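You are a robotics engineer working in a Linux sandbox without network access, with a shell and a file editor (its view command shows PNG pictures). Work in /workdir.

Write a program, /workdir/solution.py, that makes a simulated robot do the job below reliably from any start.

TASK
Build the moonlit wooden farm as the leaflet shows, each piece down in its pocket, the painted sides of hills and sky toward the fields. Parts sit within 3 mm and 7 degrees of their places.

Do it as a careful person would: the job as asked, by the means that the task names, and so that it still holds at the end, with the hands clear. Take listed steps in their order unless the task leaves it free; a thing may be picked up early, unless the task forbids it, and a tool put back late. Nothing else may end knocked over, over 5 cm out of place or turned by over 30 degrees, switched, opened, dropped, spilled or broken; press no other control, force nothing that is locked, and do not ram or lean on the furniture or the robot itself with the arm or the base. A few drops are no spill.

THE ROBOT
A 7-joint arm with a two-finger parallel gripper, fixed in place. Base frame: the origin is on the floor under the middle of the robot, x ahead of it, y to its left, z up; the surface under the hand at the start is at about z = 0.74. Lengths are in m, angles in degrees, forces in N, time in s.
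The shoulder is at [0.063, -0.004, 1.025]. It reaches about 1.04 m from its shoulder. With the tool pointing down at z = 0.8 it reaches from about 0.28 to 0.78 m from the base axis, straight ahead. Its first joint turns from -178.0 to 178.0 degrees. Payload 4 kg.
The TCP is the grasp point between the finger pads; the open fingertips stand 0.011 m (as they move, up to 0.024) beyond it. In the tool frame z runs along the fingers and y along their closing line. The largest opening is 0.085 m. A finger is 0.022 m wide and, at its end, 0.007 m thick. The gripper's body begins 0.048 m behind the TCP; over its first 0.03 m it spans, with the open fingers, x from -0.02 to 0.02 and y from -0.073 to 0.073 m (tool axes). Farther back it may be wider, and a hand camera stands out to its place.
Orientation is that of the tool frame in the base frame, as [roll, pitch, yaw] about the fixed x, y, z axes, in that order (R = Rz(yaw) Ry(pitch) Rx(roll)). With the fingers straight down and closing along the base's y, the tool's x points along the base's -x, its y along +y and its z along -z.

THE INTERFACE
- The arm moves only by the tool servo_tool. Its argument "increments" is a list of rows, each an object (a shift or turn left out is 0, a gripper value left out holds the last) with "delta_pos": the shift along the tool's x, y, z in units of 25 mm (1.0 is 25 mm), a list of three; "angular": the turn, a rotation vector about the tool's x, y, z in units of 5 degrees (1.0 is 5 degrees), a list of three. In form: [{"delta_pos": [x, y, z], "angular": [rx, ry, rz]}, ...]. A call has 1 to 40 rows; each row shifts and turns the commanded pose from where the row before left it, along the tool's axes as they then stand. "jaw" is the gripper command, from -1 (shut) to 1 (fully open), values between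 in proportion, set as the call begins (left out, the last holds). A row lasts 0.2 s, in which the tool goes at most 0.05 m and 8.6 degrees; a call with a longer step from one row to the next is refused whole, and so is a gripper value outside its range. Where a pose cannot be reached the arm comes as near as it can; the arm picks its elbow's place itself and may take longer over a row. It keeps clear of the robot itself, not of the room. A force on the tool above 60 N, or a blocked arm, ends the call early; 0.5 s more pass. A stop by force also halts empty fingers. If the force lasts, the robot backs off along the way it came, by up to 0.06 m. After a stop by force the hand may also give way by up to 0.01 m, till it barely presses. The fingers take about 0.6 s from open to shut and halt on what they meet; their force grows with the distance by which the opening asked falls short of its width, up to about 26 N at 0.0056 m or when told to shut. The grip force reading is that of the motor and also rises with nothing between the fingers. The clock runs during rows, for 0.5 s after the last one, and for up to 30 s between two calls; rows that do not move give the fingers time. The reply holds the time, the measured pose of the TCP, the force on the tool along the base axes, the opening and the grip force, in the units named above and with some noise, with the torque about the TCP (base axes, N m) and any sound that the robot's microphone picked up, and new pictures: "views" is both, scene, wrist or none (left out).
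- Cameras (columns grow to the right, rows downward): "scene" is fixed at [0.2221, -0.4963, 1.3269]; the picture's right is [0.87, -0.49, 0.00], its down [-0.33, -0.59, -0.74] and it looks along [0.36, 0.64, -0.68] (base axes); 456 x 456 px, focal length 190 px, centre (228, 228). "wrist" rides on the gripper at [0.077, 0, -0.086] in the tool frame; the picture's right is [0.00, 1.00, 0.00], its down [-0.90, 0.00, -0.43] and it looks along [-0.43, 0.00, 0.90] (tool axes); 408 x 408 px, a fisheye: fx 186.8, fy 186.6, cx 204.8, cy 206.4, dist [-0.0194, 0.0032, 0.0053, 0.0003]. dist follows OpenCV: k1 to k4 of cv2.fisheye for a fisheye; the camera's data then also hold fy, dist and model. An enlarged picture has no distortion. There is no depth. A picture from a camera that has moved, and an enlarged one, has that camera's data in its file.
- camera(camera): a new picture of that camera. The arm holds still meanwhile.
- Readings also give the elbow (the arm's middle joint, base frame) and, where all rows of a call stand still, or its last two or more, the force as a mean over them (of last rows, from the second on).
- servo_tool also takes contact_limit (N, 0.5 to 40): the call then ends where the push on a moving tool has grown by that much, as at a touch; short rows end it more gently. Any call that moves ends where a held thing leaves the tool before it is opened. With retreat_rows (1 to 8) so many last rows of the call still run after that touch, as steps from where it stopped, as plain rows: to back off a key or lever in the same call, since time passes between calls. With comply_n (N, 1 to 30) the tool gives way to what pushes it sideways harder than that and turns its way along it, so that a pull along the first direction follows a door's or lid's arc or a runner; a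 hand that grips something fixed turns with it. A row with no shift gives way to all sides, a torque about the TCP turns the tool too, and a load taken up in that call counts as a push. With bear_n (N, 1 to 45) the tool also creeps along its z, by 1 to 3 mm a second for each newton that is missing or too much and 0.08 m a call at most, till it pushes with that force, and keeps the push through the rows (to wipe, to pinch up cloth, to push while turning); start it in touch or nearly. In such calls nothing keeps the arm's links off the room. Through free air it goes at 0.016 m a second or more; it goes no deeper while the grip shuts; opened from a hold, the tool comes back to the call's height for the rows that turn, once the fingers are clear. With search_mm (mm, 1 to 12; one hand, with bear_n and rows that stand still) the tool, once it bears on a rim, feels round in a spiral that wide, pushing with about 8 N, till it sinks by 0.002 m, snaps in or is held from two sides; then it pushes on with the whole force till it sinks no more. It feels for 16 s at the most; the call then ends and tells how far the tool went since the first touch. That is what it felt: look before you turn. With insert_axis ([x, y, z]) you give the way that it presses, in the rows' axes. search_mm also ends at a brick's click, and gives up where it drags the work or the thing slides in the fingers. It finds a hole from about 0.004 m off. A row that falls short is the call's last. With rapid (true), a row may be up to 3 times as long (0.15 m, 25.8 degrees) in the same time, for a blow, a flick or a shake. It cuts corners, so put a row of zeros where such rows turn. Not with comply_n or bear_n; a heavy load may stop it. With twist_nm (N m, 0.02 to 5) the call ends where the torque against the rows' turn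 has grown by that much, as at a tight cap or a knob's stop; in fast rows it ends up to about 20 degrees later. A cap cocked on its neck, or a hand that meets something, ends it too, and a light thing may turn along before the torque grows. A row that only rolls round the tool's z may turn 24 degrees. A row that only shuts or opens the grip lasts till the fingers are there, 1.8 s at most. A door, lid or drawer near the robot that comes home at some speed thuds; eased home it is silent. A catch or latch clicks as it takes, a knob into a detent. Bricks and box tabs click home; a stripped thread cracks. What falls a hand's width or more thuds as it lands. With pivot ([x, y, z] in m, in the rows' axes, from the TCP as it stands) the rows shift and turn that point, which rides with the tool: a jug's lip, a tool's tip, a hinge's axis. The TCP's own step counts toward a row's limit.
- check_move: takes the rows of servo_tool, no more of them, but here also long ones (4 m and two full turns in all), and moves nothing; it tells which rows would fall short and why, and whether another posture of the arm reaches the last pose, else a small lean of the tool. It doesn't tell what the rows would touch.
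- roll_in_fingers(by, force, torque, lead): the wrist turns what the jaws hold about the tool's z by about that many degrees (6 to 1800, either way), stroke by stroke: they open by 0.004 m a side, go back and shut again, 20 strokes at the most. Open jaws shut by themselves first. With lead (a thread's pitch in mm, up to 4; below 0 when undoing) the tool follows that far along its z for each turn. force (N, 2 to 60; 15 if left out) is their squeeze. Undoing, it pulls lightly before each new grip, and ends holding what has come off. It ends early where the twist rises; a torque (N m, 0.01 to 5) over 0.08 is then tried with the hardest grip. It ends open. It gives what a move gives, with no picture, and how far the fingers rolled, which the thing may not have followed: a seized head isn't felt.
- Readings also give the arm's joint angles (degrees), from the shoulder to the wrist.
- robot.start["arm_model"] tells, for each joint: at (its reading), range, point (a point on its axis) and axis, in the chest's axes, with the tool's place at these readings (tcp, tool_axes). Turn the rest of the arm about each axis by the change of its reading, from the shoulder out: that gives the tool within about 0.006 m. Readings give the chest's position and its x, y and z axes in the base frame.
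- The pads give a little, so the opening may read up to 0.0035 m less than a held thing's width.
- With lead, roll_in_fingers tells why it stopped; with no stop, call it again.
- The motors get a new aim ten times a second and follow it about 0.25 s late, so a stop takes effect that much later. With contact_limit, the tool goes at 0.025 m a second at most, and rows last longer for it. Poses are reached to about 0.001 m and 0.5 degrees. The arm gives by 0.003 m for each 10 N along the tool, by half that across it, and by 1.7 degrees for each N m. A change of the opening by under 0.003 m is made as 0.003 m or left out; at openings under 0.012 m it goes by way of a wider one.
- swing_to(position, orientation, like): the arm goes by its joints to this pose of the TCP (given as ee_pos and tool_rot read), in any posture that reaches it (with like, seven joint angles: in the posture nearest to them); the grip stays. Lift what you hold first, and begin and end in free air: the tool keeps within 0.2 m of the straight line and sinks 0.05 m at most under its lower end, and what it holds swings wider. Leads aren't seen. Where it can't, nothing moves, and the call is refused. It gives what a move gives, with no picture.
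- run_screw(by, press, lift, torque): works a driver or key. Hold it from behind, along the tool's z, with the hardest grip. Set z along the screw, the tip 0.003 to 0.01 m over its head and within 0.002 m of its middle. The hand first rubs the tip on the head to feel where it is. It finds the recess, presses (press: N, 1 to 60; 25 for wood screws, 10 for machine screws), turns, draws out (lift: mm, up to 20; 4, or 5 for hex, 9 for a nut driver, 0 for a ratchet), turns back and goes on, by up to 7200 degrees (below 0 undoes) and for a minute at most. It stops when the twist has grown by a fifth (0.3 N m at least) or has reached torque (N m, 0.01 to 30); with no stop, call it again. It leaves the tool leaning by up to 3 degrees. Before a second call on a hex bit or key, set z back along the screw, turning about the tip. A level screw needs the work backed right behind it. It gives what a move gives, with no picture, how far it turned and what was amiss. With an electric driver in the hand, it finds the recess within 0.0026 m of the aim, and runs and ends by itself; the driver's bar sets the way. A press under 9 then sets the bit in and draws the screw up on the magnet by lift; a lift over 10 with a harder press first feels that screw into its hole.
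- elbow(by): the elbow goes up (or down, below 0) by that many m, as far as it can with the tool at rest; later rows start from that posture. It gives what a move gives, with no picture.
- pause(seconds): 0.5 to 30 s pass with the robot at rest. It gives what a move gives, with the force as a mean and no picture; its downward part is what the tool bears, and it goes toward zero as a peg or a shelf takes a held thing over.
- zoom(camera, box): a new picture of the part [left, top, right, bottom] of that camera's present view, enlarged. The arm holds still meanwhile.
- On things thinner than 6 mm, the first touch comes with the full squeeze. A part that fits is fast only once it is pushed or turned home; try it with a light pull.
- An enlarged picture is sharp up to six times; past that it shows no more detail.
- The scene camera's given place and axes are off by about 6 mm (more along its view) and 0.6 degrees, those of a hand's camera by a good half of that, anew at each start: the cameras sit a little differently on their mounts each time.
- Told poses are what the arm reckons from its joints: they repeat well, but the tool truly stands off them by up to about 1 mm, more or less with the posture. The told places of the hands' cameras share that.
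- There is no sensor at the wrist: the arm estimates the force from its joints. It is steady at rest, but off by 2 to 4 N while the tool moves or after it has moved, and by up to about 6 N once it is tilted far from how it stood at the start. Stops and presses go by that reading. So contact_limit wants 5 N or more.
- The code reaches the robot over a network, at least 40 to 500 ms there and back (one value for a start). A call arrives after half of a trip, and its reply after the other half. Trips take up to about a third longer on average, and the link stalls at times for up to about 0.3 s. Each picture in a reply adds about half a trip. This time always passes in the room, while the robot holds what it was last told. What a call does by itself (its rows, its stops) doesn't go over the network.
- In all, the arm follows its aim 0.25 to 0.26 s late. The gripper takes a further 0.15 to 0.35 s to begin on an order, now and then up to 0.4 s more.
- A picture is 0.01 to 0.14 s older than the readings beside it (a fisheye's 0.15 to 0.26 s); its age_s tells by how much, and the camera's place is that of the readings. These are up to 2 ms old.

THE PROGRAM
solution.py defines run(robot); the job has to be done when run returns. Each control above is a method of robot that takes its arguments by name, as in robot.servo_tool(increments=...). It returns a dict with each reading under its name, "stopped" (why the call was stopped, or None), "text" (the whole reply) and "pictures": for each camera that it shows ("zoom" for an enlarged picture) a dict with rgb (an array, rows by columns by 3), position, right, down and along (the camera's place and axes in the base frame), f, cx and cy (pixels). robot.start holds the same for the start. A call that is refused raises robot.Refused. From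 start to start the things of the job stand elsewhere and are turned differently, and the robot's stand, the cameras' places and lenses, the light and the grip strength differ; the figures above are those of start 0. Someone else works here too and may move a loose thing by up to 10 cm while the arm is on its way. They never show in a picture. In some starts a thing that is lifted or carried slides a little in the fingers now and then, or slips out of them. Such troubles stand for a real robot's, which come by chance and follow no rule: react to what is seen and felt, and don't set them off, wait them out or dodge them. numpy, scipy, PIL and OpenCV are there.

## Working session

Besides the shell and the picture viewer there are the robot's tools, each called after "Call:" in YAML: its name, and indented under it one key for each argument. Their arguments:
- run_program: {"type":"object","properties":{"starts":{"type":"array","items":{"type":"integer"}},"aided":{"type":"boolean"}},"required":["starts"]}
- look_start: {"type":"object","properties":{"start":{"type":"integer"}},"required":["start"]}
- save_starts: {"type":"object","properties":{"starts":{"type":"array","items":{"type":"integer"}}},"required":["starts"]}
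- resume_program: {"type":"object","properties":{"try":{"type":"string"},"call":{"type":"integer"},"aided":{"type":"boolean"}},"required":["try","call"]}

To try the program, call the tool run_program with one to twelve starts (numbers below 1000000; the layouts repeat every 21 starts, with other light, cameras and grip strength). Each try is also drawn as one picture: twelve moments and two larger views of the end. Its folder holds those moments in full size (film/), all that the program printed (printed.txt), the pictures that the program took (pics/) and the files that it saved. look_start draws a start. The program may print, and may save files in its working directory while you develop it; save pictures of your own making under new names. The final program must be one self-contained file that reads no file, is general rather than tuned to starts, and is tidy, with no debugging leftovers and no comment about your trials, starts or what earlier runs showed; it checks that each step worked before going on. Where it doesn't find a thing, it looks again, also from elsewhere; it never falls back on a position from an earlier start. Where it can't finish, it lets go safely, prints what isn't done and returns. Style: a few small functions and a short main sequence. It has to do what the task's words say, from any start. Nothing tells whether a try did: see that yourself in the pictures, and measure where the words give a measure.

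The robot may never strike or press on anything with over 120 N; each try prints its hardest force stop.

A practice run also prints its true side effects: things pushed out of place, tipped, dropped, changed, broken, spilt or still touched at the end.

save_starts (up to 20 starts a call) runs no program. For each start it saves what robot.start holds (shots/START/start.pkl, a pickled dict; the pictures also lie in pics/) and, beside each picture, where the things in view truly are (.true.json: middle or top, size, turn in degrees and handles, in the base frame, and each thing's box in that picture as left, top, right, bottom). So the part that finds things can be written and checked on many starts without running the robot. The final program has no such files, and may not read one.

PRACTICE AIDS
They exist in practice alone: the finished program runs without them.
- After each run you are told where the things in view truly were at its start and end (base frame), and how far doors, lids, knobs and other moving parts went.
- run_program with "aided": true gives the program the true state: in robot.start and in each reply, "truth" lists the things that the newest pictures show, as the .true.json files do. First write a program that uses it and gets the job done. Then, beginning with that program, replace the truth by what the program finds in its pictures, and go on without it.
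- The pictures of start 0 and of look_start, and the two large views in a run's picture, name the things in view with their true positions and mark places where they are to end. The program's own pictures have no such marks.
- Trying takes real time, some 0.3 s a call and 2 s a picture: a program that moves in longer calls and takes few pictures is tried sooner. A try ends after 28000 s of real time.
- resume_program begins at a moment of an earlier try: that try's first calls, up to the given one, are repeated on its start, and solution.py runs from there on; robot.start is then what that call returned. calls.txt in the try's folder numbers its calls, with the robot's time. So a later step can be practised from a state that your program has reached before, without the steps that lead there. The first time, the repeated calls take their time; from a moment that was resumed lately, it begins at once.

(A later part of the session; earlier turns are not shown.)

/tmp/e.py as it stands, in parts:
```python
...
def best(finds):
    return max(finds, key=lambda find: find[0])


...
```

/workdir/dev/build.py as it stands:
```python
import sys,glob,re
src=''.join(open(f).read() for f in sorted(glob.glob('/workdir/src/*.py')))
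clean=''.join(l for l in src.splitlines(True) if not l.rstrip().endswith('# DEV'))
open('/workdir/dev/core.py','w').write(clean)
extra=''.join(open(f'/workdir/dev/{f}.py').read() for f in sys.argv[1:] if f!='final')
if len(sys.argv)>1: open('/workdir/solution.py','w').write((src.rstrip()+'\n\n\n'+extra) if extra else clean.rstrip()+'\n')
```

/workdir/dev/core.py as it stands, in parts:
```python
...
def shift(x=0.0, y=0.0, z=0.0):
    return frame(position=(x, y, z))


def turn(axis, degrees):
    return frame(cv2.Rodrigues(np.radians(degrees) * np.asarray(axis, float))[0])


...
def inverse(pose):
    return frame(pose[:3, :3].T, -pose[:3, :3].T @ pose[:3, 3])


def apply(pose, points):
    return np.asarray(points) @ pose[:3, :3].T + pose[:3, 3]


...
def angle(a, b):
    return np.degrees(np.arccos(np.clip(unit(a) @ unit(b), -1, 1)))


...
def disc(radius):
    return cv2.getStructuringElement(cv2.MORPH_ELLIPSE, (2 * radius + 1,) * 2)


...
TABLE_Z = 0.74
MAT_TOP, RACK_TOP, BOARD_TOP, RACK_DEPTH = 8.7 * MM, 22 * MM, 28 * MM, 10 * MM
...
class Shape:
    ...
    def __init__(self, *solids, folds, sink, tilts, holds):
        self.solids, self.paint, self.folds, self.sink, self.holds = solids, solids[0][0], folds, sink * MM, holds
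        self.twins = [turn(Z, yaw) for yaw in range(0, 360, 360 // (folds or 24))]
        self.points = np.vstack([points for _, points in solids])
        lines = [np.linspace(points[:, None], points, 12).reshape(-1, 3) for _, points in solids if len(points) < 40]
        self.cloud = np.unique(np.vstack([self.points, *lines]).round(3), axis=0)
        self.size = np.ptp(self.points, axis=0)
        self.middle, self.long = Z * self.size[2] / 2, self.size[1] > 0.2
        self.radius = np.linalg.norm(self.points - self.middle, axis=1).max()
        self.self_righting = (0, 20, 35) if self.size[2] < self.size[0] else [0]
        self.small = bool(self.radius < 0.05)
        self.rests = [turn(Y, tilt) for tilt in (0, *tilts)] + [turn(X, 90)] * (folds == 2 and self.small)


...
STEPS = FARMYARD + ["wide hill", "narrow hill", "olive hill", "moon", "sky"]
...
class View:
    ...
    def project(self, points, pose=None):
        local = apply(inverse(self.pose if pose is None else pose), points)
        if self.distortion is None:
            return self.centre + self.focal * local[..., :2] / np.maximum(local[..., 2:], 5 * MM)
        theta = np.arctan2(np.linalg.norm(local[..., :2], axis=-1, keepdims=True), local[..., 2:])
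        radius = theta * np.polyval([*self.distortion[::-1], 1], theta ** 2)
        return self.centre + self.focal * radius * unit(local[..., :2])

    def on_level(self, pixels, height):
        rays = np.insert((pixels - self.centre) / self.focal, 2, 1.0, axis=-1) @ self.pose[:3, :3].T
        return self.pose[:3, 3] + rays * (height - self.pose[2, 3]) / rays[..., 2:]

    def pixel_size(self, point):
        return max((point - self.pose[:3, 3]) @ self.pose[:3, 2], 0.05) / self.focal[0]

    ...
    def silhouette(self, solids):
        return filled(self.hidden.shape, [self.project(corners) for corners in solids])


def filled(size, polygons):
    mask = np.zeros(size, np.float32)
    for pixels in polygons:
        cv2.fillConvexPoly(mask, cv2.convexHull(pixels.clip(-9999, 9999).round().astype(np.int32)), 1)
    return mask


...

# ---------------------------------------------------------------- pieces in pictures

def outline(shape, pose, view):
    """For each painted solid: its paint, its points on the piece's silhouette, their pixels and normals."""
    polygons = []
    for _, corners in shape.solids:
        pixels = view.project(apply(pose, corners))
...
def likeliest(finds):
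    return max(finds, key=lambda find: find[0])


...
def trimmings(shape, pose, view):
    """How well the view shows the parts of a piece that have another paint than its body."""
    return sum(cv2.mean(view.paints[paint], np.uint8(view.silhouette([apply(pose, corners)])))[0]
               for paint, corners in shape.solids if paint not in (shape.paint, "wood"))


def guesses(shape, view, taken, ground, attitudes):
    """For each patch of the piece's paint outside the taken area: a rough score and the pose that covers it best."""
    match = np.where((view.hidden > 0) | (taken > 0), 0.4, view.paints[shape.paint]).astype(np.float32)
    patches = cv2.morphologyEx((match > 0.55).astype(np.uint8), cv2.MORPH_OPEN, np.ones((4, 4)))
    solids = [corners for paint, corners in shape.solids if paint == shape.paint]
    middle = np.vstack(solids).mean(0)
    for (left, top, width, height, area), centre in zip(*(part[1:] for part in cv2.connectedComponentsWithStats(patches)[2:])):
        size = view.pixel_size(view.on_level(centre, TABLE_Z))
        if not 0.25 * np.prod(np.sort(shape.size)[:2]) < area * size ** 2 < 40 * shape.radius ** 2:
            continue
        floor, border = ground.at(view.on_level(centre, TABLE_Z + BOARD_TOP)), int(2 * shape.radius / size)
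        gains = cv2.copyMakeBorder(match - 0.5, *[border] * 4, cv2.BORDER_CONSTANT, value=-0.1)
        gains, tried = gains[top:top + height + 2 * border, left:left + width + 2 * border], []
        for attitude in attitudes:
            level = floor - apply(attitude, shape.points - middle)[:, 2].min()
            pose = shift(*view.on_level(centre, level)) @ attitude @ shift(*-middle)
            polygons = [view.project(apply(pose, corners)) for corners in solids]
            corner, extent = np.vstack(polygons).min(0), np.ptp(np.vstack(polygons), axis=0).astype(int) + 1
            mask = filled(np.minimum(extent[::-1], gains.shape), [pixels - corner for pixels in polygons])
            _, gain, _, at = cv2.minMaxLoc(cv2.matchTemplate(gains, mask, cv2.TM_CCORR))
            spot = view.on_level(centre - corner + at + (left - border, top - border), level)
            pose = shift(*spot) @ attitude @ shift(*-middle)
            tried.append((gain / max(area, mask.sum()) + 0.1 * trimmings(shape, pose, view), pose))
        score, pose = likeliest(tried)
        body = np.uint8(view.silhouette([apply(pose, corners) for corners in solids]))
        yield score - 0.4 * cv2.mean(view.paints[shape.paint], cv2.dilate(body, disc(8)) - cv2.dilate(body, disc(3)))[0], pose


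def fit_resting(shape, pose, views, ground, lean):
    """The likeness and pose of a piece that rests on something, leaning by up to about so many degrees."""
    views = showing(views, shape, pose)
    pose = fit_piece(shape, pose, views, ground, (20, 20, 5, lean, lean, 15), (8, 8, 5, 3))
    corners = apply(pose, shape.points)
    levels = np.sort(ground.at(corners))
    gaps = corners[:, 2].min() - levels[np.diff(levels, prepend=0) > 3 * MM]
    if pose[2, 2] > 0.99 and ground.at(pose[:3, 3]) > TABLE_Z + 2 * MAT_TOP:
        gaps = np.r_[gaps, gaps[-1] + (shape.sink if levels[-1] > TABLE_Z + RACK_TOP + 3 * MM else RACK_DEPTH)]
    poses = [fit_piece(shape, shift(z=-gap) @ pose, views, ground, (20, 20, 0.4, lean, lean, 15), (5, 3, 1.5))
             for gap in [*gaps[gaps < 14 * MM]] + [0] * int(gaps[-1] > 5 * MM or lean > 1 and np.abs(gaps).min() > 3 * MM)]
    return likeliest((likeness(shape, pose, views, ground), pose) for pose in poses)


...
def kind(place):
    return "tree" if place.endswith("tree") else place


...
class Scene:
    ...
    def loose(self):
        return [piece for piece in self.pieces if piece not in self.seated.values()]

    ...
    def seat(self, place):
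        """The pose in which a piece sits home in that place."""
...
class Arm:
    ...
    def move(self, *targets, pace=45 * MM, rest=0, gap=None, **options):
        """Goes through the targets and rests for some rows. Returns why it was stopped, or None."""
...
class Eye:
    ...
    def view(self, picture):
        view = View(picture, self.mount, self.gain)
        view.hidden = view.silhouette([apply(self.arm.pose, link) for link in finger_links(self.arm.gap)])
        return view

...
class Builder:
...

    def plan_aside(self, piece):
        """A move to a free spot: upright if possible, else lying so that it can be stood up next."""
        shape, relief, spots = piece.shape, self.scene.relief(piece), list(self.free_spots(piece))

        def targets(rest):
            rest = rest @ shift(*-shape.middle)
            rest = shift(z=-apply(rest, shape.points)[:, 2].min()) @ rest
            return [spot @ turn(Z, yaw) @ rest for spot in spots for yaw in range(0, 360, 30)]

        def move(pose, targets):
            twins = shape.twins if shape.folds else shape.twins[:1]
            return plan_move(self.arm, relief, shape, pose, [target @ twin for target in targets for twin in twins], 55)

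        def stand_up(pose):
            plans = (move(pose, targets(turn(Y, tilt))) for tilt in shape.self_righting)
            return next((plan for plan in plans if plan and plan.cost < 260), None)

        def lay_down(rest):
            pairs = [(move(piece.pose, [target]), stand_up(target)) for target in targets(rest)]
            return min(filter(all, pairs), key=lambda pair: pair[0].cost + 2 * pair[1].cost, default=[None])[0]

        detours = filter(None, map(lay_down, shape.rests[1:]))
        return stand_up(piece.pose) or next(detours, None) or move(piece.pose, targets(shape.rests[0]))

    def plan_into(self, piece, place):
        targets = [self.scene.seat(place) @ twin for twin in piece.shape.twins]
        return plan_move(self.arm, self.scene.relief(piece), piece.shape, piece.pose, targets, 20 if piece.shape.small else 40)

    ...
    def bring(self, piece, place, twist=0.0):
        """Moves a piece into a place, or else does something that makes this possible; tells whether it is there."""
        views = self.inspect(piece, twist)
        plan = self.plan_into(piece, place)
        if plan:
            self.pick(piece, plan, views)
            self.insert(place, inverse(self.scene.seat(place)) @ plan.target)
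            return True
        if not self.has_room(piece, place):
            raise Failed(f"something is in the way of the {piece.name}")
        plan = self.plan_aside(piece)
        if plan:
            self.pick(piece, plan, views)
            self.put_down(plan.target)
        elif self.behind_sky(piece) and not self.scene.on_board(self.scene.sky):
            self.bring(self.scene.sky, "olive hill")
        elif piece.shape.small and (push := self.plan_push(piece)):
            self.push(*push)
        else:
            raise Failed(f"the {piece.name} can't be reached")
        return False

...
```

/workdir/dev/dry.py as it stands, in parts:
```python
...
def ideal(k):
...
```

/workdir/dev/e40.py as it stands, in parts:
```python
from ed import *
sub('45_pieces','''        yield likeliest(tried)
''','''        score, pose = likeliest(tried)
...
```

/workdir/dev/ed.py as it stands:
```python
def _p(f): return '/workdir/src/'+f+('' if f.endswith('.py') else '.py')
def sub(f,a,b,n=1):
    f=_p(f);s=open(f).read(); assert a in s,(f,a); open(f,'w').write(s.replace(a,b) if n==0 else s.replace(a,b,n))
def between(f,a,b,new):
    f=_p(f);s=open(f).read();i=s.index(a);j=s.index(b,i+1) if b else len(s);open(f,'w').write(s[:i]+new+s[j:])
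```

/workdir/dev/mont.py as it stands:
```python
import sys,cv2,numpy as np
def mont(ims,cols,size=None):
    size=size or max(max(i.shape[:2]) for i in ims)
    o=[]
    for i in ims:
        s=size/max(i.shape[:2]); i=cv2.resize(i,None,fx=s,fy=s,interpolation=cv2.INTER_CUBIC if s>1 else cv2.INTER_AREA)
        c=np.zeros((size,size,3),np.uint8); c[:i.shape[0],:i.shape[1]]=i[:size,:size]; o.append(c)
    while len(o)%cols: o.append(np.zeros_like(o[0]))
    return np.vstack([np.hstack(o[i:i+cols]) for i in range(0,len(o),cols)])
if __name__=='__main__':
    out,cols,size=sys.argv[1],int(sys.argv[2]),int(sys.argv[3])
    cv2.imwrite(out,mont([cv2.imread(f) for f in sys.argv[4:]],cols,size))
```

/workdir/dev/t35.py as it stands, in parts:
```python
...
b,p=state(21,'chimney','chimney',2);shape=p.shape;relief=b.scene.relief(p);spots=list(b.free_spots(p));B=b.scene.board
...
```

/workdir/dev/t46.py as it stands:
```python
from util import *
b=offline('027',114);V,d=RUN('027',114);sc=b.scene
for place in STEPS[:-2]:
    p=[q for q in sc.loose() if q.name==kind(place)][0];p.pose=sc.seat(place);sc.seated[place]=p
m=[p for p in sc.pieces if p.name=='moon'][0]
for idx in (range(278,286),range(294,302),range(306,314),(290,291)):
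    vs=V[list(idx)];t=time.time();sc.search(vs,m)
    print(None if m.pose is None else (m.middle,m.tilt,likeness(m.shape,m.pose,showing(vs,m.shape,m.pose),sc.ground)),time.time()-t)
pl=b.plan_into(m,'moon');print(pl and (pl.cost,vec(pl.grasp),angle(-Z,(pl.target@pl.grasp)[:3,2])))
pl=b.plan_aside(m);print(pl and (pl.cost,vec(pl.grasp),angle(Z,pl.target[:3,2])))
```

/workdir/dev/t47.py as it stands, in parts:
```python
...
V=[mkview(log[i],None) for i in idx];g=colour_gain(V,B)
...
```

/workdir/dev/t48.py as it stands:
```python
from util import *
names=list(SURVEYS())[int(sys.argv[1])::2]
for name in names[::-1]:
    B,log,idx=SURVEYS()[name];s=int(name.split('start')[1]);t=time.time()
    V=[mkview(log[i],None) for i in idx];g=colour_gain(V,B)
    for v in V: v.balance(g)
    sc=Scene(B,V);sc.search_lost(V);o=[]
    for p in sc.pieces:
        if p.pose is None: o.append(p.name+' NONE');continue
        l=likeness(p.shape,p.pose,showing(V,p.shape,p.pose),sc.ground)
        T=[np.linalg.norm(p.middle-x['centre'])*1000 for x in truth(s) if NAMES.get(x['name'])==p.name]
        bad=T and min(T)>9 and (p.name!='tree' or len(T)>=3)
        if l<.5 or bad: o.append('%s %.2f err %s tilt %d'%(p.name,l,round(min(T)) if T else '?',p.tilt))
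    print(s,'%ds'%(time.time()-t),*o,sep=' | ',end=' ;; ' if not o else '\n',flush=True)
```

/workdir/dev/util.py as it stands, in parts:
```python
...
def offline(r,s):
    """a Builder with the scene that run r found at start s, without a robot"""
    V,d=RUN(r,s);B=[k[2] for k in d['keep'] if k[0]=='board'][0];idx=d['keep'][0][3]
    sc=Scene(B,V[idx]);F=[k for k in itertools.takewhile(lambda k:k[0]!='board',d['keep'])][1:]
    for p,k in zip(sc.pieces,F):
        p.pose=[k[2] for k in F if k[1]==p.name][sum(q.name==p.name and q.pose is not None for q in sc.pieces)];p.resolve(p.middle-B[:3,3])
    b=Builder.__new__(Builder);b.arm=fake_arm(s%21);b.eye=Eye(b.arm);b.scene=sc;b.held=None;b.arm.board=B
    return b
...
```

```bash
cd /workdir/dev; export OMP_NUM_THREADS=1; for r in 027_start113 021_start22; do python3 t47.py $r | grep "TRUE\|truth"; done; python3 -c "
import cv2,numpy as np
a,b=cv2.imread('/tmp/a13.png'),cv2.imread('/tmp/a22.png');cv2.imwrite('/tmp/a.png',np.hstack([a[:,:800],b[:,:800]]))"; grep -h "find moon" ../runs/02[1267]_*/out.txt | awk '$1<200' | cut -c1-80
```

```text
at truth 0.6864878814950118
at truth 0.6788267291690913
   99 v18    find moon 0.32 (array([ -66.7, -417.5,  -19.5]), 0)
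```

View /tmp/a.png

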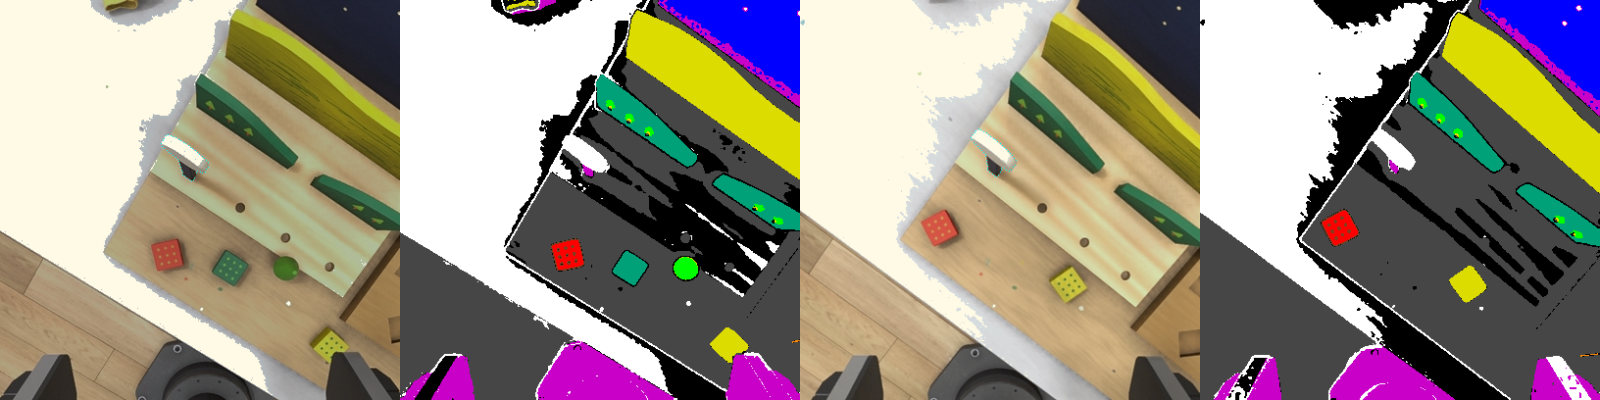

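```bash
cd /workdir/dev; export OMP_NUM_THREADS=1; cat >> t47.py <<'E'
    v=V[3];u=v.project(apply(p,(0,0,.1165))).astype(int);print('DBG',u,taken[3][u[1],u[0]],v.paints['white'][u[1]-12:u[1]+13:4,u[0]])
    print('DBG',[(round(s,2),(apply(inverse(B),p[:3,3])*1000).round()) for s,k,p in rough if k==3])
E
for r in 027_start113 021_start22; do python3 t47.py $r | grep "DBG"| sed 's/np.float64//g;s/array//g'; done
```

```text
DBG [188 157] 0.0 [1.   1.   0.99 1.   1.   1.   0.08]
DBG [(np.float32(0.11), ([-171.,  238.,   -6.])), (np.float32(0.1), ([-40., 437.,  -6.])), (np.float32(0.1), ([-42., 440.,  -6.])), (np.float32(-0.17), ([-125.,  181.,   -6.])), ((-0.39), ([-29., 442., -27.]))]
DBG [197 153] 0.0 [1.   1.   1.   1.   1.   1.   0.85]
DBG [(np.float32(0.1), ([-43., 445.,  -6.])), ((-0.38), ([-46., 464., -28.]))]
```

```bash
cd /workdir/dev; export OMP_NUM_THREADS=1; cat > e41.py <<'E'
from ed import *
between('45_pieces','def guesses(','def fit_resting','''def patches(shape, view, taken):
    """For each patch of the piece's paint outside the taken area: its centre, and what covering each pixel near it gains."""
    match = np.where((view.hidden > 0) | (taken > 0), 0.4, view.paints[shape.paint])
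    _, labels, boxes, centres = cv2.connectedComponentsWithStats(
        cv2.morphologyEx(np.uint8(match > 0.55), cv2.MORPH_OPEN, np.ones((4, 4))))
    for label, ((left, top, width, height, area), centre) in enumerate(zip(boxes, centres)):
        size = view.pixel_size(view.on_level(centre, TABLE_Z))
        if label and 0.25 * np.prod(np.sort(shape.size)[:2]) < area * size ** 2 < 40 * shape.radius ** 2:
            border = int(2 * shape.radius / size)
            gains = np.pad(np.where((labels == 0) | (labels == label), match - 0.5, -0.1), border, constant_values=-0.1)
            gains = np.float32(gains[top:top + height + 2 * border, left:left + width + 2 * border])
            yield Patch(centre, area, gains, (left - border, top - border))


def cover(shape, view, patch, floor, attitude):
    """A rough score for a piece in this attitude on a floor, and its pose where it covers the patch best."""
    middle = np.vstack(shape.body).mean(0)
    level = floor - apply(attitude, shape.points - middle)[:, 2].min()
    pose = shift(*view.on_level(patch.centre, level)) @ attitude @ shift(*-middle)
    polygons = [view.project(apply(pose, corners)) for corners in shape.body]
    corner, extent = np.vstack(polygons).min(0), np.ptp(np.vstack(polygons), axis=0).astype(int) + 1
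    mask = filled(np.minimum(extent[::-1], patch.gains.shape), [pixels - corner for pixels in polygons])
    _, gain, _, at = cv2.minMaxLoc(cv2.matchTemplate(patch.gains, mask, cv2.TM_CCORR))
    pose = shift(*view.on_level(patch.centre - corner + at + patch.corner, level)) @ attitude @ shift(*-middle)
    return gain / max(patch.area, mask.sum()) + 0.1 * trimmings(shape, pose, view), pose


def guesses(shape, view, taken, ground, attitudes):
    """A rough score and pose for each patch of the piece's paint; more of that paint around it counts against it."""
    for patch in patches(shape, view, taken):
        floor = ground.at(view.on_level(patch.centre, TABLE_Z + BOARD_TOP))
        score, pose = likeliest(cover(shape, view, patch, floor, attitude) for attitude in attitudes)
        body = np.uint8(view.silhouette([apply(pose, corners) for corners in shape.body]))
        around = cv2.dilate(body, disc(8)) - cv2.dilate(body, disc(3))
        yield score - 0.4 * cv2.mean(view.paints[shape.paint], around)[0], pose


''')
sub('45_pieces','''pieces in pictures

''','''pieces in pictures

Patch = namedtuple("Patch", "centre area gains corner")


''')
sub('20_kit','''        self.points = np.vstack(''','''        self.body = [points for paint, points in solids if paint == self.paint]
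        self.points = np.vstack(''')
E
python3 e41.py; python3 build.py; python3 t48.py 0 > /tmp/o0 & python3 t48.py 1 > /tmp/o1; wait; cat /tmp/o0; echo; cat /tmp/o1; python3 t46.py | head -2
```

```text
115 | 7s ;; 113 | 12s ;; 111 | 6s ;; 109 | 8s ;; 107 | 13s ;; 105 | 8s ;; 95 | 9s ;; 93 | 8s ;; 91 | 7s | chimney 0.66 err 10 tilt 25
87 | 7s ;; 103 | 5s ;; 100 | 7s ;; 78 | 8s ;; 75 | 14s ;; 70 | 7s ;; 68 | 6s ;; 65 | 9s ;; 63 | 7s ;; 56 | 6s ;; 36 | 11s ;; 33 | 21s ;; 25 | 7s ;; 23 | 11s ;; 21 | 8s ;; 
116 | 9s ;; 114 | 6s ;; 112 | 7s ;; 110 | 6s | farmhouse 0.85 err 9 tilt 0
108 | 6s ;; 106 | 7s ;; 97 | 17s ;; 94 | 15s ;; 92 | 18s ;; 90 | 6s ;; 104 | 7s ;; 102 | 14s ;; 80 | 8s ;; 77 | 11s ;; 71 | 9s ;; 69 | 7s ;; 67 | 8s ;; 64 | 6s ;; 59 | 6s ;; 48 | 6s ;; 34 | 6s ;; 26 | 9s ;; 24 | 8s ;; 22 | 8s ;; (array([ 0.39, -0.45,  0.77]), np.float64(106.60351671574945), np.float64(0.8430612802624908)) 1.1519248485565186
(array([ 0.39, -0.45,  0.77]), np.float64(105.46707257873167), np.float64(0.8407699990654911)) 1.5233104228973389
```

```bash
cd /workdir/dev; export OMP_NUM_THREADS=1; cat > t49.py <<'E'
from util import *
rng=np.random.default_rng(1)
for r,s in (('027',114),('027',105),('027',111)):
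  for name in sys.argv[1:]:
    b=offline(r,s);sc=b.scene
    for place in STEPS[:STEPS.index(name)]:
        p=[q for q in sc.loose() if q.name==kind(place)][0];p.pose=sc.seat(place);sc.seated[place]=p
    m=[p for p in sc.pieces if p.name==name][0];out=[]
    for k in range(4):
        rest=turn(Z,rng.uniform(0,360))@turn(Y,rng.choice([90,-90]))@shift(*-m.shape.middle)
        m.pose=sc.board@shift(rng.uniform(-.08,.05),rng.uniform(-.3,-.25),MAT_TOP-BOARD_TOP+m.shape.size[0]/2)@rest
        o=''
        for _ in range(3):
            pl=b.plan_into(m,name)
            if pl: o+='IN%d'%pl.cost;break
            pl=b.plan_aside(m)
            if not pl: o+='NONE';break
            o+='A%d(t%d) '%(pl.cost,angle(Z,pl.target[:3,2]));m.pose=pl.target
        out.append(o)
    print(s,name,out,flush=True)
E
python3 t49.py moon "narrow hill"
```

```text
114 moon ['A361(t0) IN11', 'A358(t0) IN15', 'A461(t0) IN8', 'A360(t0) IN11']
114 narrow hill ['NONE', 'NONE', 'NONE', 'NONE']
105 moon ['A369(t0) IN18', 'A357(t0) IN16', 'NONE', 'IN388']
105 narrow hill ['NONE', 'NONE', 'NONE', 'NONE']
111 moon ['IN458', 'IN448', 'A364(t0) IN17', 'NONE']
111 narrow hill ['NONE', 'NONE', 'NONE', 'NONE']
```

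```bash
cd /workdir/dev; export OMP_NUM_THREADS=1; python3 - <<'E'
from ed import *
sub('80_job','20 if piece.shape.small else 40)','20 if piece.shape.small else 55)')
E
python3 build.py; python3 t49.py moon; cat dry.py | head -60
```

```text
114 moon ['IN363', 'IN361', 'IN460', 'IN364']
105 moon ['NONE', 'NONE', 'NONE', 'A362(t0) IN13']
111 moon ['IN542', 'NONE', 'NONE', 'NONE']
"""Kinematic dry run with ideal perception: reports rows that are out of reach."""
from util import *
import core,traceback
class Robot:
    class Refused(Exception): pass
    def __init__(s,k):
        s.start=pickle.load(open(f'/workdir/shots/{k}/start.pkl','rb'));s.st={a:b for a,b in s.start.items() if a!='pictures'};s.st.update(stopped=None,text='')
        s.arm=Arm(s);s.pose=s.arm.pose;s.rows=0;s.width=0;s.bad=[];s.tag=''
    def reply(s):
        s.st=dict(s.st,ee_pos=s.pose[:3,3].copy(),tool_rot=Rotation.from_matrix(s.pose[:3,:3]).as_euler('xyz',degrees=True))
        s.st['joint angles']=[0,0,0,0,0,0,s.arm.twist(s.pose)];return s.st
    def servo_tool(s,increments,jaw=None,**k):
        worst=0;least=1
        for r in increments:
            s.pose=s.pose@shift(*np.array(r['delta_pos'])*.025)@turn(r['angular'],5);s.rows+=1
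            least=min(least,s.arm.stretch(s.pose));worst=max(worst,np.linalg.norm(apply(s.pose,WRIST)-s.arm.hinges[1]))
        if worst>REACH: s.bad.append((s.tag,[f.name for f in traceback.extract_stack()[:-3] if f.name not in('go','<module>','main','fill','advance','bring')][-2:],round((worst-REACH)*1000)))
        if least<.272: s.bad.append((s.tag,'near',[f.name for f in traceback.extract_stack()[:-3] if f.name not in('go','<module>','main','fill','advance','bring')][-2:],round(least*1000)))
        if jaw is not None: s.st['finger_gap']=s.width if jaw==-1 else .0425*(jaw+1)
        return s.reply()
    def swing_to(s,position,orientation,like):
        s.pose=frame(Rotation.from_euler('xyz',orientation,degrees=True).as_matrix(),position);return s.reply()
REACH=.733
def ideal(k):
    robot=Robot(k);b=Builder.__new__(Builder);b.arm=Arm(robot);b.eye=Eye(b.arm);b.held=None
    B=b.arm.board=true_board(k);sc=b.scene=Scene.__new__(Scene);sc.board=B;sc.seated={}
    sc.mat=apply(B,box((-180,148),(-408,408),(-29,-20.3)));sc.leaflet=apply(B@shift(.205,-.14,-.029)@turn(Z,-7),LEAFLET)
    sc.rack=B@shift(.028,.28,-.0063);sc.pieces=[Piece(n) for n in sorted([*SHAPES,'tree','tree'],key=lambda n:-SHAPES[n].radius)];sc.sky=sc.pieces[0];sc.move_board(B)
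    for x in truth(k):
        if x['name'] not in NAMES: continue
        p=[p for p in sc.pieces if p.name==NAMES[x['name']] and p.pose is None][0]
        if x['tilt']<30:
            p.pose=shift(*x['centre'])@turn(Z,x['yaw']+90)@shift(*-p.shape.middle)
    runs=[r.split('/')[-2] for r in sorted(glob.glob('/workdir/runs/02[1-9]_*/log.pkl')) if int(r.split('start')[-1].split('/')[0])%21==k]
    if runs:
        r,st=runs[-1].split('_start');sc=b.scene=offline(r,int(st)).scene;b.arm.board=sc.board
    for p in sc.pieces:
        if p.pose is None: p.pose=next(b.free_spots(p))
    b.close_ups=lambda p:[types.SimpleNamespace(hidden=0,silhouette=lambda s:0)]
    b.fit_pockets=lambda plank,*a:plank
    sc.search=sc.face_sky=lambda *a:None
    pick=b.pick
    def pk(p,plan,v): robot.width=plan.width;robot.tag=p.name;pick(p,plan,v)
    b.pick=pk;drag=b.push
    def dg(tool,way):
        robot.width=0;drag(tool,way);p=min(sc.loose(),key=lambda p:np.linalg.norm(p.middle-tool[:3,3]));p.pose=shift(*way*(.7 if p.shape.folds else .3))@p.pose;print('drag',end=' ')
    b.push=dg
    return b,robot
core.fit_piece=lambda shape,pose,*a:pose
core.likeness=lambda *a:.9
core.fit_resting=lambda shape,pose,*a:(.9,pose)
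def main(k):
    b,robot=ideal(k);t=time.time();n=Counter();adv=b.advance
    def ad(place):
        n[place]+=1
        try: adv(place)
        except Failed as e: print('   ',e);raise
    b.advance=ad
    for place in STEPS: robot.tag=place;b.fill(place)
    print(k,'rows',robot.rows,'%.0fs'%(time.time()-t),{a:c for a,c in n.items() if c>1},'missing',[p for p in STEPS if p not in b.scene.seated],*robot.bad,flush=True)
```

```bash
cd /workdir/dev; export OMP_NUM_THREADS=1; python3 - <<'E'
from ed import *
sub('80_job','def plan_aside(self, piece):','def plan_aside(self, piece, place):')
sub('80_job','self.plan_aside(piece)','self.plan_aside(piece, place)')
sub('80_job','''        def stand_up(pose):
''','''        def stand_up(pose):
            if not shape.small:
                return move(pose, [self.scene.seat(place)])
''')
E
sed -i 's/plan_aside(m)/plan_aside(m,name)/' t49.py; python3 build.py; python3 t49.py moon > /tmp/o2 & python3 dry.py 0 2 4 6 8 10 12 14 16 18 20 > /tmp/o0; wait; python3 dry.py 1 3 5 7 9 > /tmp/o1 & python3 dry.py 11 13 15 17 19 > /tmp/o3; wait; cat /tmp/o2 /tmp/o0 /tmp/o1 /tmp/o3 | cut -c1-260
```

```text
114 moon ['IN363', 'IN361', 'IN460', 'IN364']
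105 moon ['A227(t90) IN375', 'A235(t90) IN375', 'A230(t90) IN375', 'A222(t90) IN375']
111 moon ['IN542', 'A229(t90) IN373', 'A223(t90) IN373', 'A227(t90) IN373']
0 rows 3052 34s {'farmhouse roof': 2, 'barn roof': 2, 'chimney': 3} missing []
2 rows 2885 24s {'right tree': 3} missing []
4 rows 2813 25s {'right tree': 3} missing []
6 rows 2508 23s {} missing [] ('narrow hill', ['inspect', 'look_at'], 3) ('moon', ['pk', 'pick'], 3) ('moon', ['pk', 'pick'], 2) ('sky', ['pk', 'pick'], 8) ('sky', ['pk', 'pick'], 7) ('sky', ['pk', 'pick'], 3) ('sky', ['insert', 'check_place'], 1)
1 rows 3900 105s {'green tile': 2, 'red tile': 2, 'silo': 3, 'middle tree': 4, 'right tree': 3} missing []
3 rows 2577 21s {} missing []
5 rows 2515 19s {} missing []
7 rows 2609 22s {} missing []
9 rows 3037 52s {'barn roof': 2, 'right tree': 2, 'chimney': 2} missing []
11 rows 2877 52s {'right tree': 2, 'chimney': 2} missing [] ('olive hill', ['pk', 'pick'], 0)
13 rows 2560 19s {} missing []
15 rows 2767 27s {'right tree': 3} missing []
17 rows 2573 22s {} missing []
19 rows 2757 30s {'pumpkin': 3} missing []Traceback (most recent call last):
  File "/workdir/dev/dry.py", line 62, in <module>
    for k in sys.argv[1:]: main(int(k))
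                           ~~~~^^^^^^^^
  File "/workdir/dev/dry.py", line 53, in main
    b,robot=ideal(k);t=time.time();n=Counter();adv=b.advance
            ~~~~~^^^
  File "/workdir/dev/dry.py", line 36, in ideal
    r,st=runs[-1].split('_start');sc=b.scene=offline(r,int(st)).scene;b.arm.board=sc.board
                                             ~~~~~~~^^^^^^^^^^^
  File "/workdir/dev/util.py", line 78, in offline
    V,d=RUN(r,s);B=[k[2] for k in d['keep'] if k[0]=='board'][0];idx=d['keep'][0][3]
                   ~~~~~~~~~~~~~~~~~~~~~~~~~~~~~~~~~~~~~~~~~~^^^
IndexError: list index out of range
```

```bash
cd /workdir/dev; export OMP_NUM_THREADS=1; mv ../runs/027_start113/log.pkl ../runs/027_start113/log_.pkl; python3 dry.py 8 10 12 > /tmp/o1 & python3 dry.py 14 16 18 20 > /tmp/o3; wait; cat /tmp/o1 /tmp/o3 | cut -c1-260; python3 build.py hook; df -h /workdir | tail -1
```

```text
8 rows 3058 45s {'dome': 2, 'right tree': 2, 'chimney': 2} missing []
10 rows 2908 53s {'right tree': 2, 'chimney': 2} missing []
12 rows 2898 66s {'green tile': 2, 'red tile': 2} missing []
14 rows 2807 35s {'silo': 2, 'right tree': 2} missing [] ('sky', ['insert', 'check_place'], 2)
drag 16 rows 2995 70s {'green tile': 2, 'red tile': 2, 'olive tile': 2} missing [] ('sky', ['insert', 'release'], 2) ('sky', ['pk', 'pick'], 0)
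18 rows 2525 21s {} missing []
20 rows 2921 50s {'right tree': 2, 'chimney': 2} missing []
/dev/vda        252G  5.1G   77G   7% /
```

```bash
cd /workdir/dev; export OMP_NUM_THREADS=1; grep -A4 "STEP olive tile" ../runs/026_start100/out.txt | cut -c1-120 | head -12; python3 - <<'E'
from dry import *
b,r=ideal(16)
for p in b.scene.pieces:
    if p.shape.small: print(p.name,(apply(inverse(b.scene.board),p.middle)*1000).round(),round(p.tilt),end='; ')
E
tail -3 ../solution.py
```

```text
  375 v68  STEP olive tile
  388 v71    inspect 0.64 0.92 [-100.8  236.3  -20. ] tilt 0 moved 3.02
  388 v71    plan 122.67 [ 0.  -8.1 36.2] pitch 20.00 twist -21 -33
  397 v72    grip 0.69 0.04 gap 30.00 30.00 [ 0.2 -0.   0.5 -0.   0.1 -0. ]
  403 v73    inhand 0.91 0.87 0.77  foot [-0.3 -0.4 -0.2] rot [-0.  -0.1  0. ] gap 30.00
farmhouse [-174. -256.    3.] 0; farmhouse roof [   0. -390.   -7.] 0; tree [-109.  285.   13.] 0; tree [-127.  165.   13.] 0; tree [-58. 245.  17.] 0; silo [  15. -301.   11.] 0; barn [ 116. -193.    1.] 0; barn roof [-195. -126.  -11.] 12; green tile [159. 192. -14.] 17; red tile [-118.  337.  -11.] 0; olive tile [-101.  235.   -8.] 14; pumpkin [  -1. -254.   -2.] 0; dome [  48. -217.   -9.] 0; chimney [ 101. -377.   -5.] 0; e41: guesses split in patches/cover; other patches neutral
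    try: _run(robot)
    except Exception: note(_tb.format_exc()); print('CRASH', _tb.format_exc()[-400:])
    note('END cpu', _time.process_time()); dump()
```

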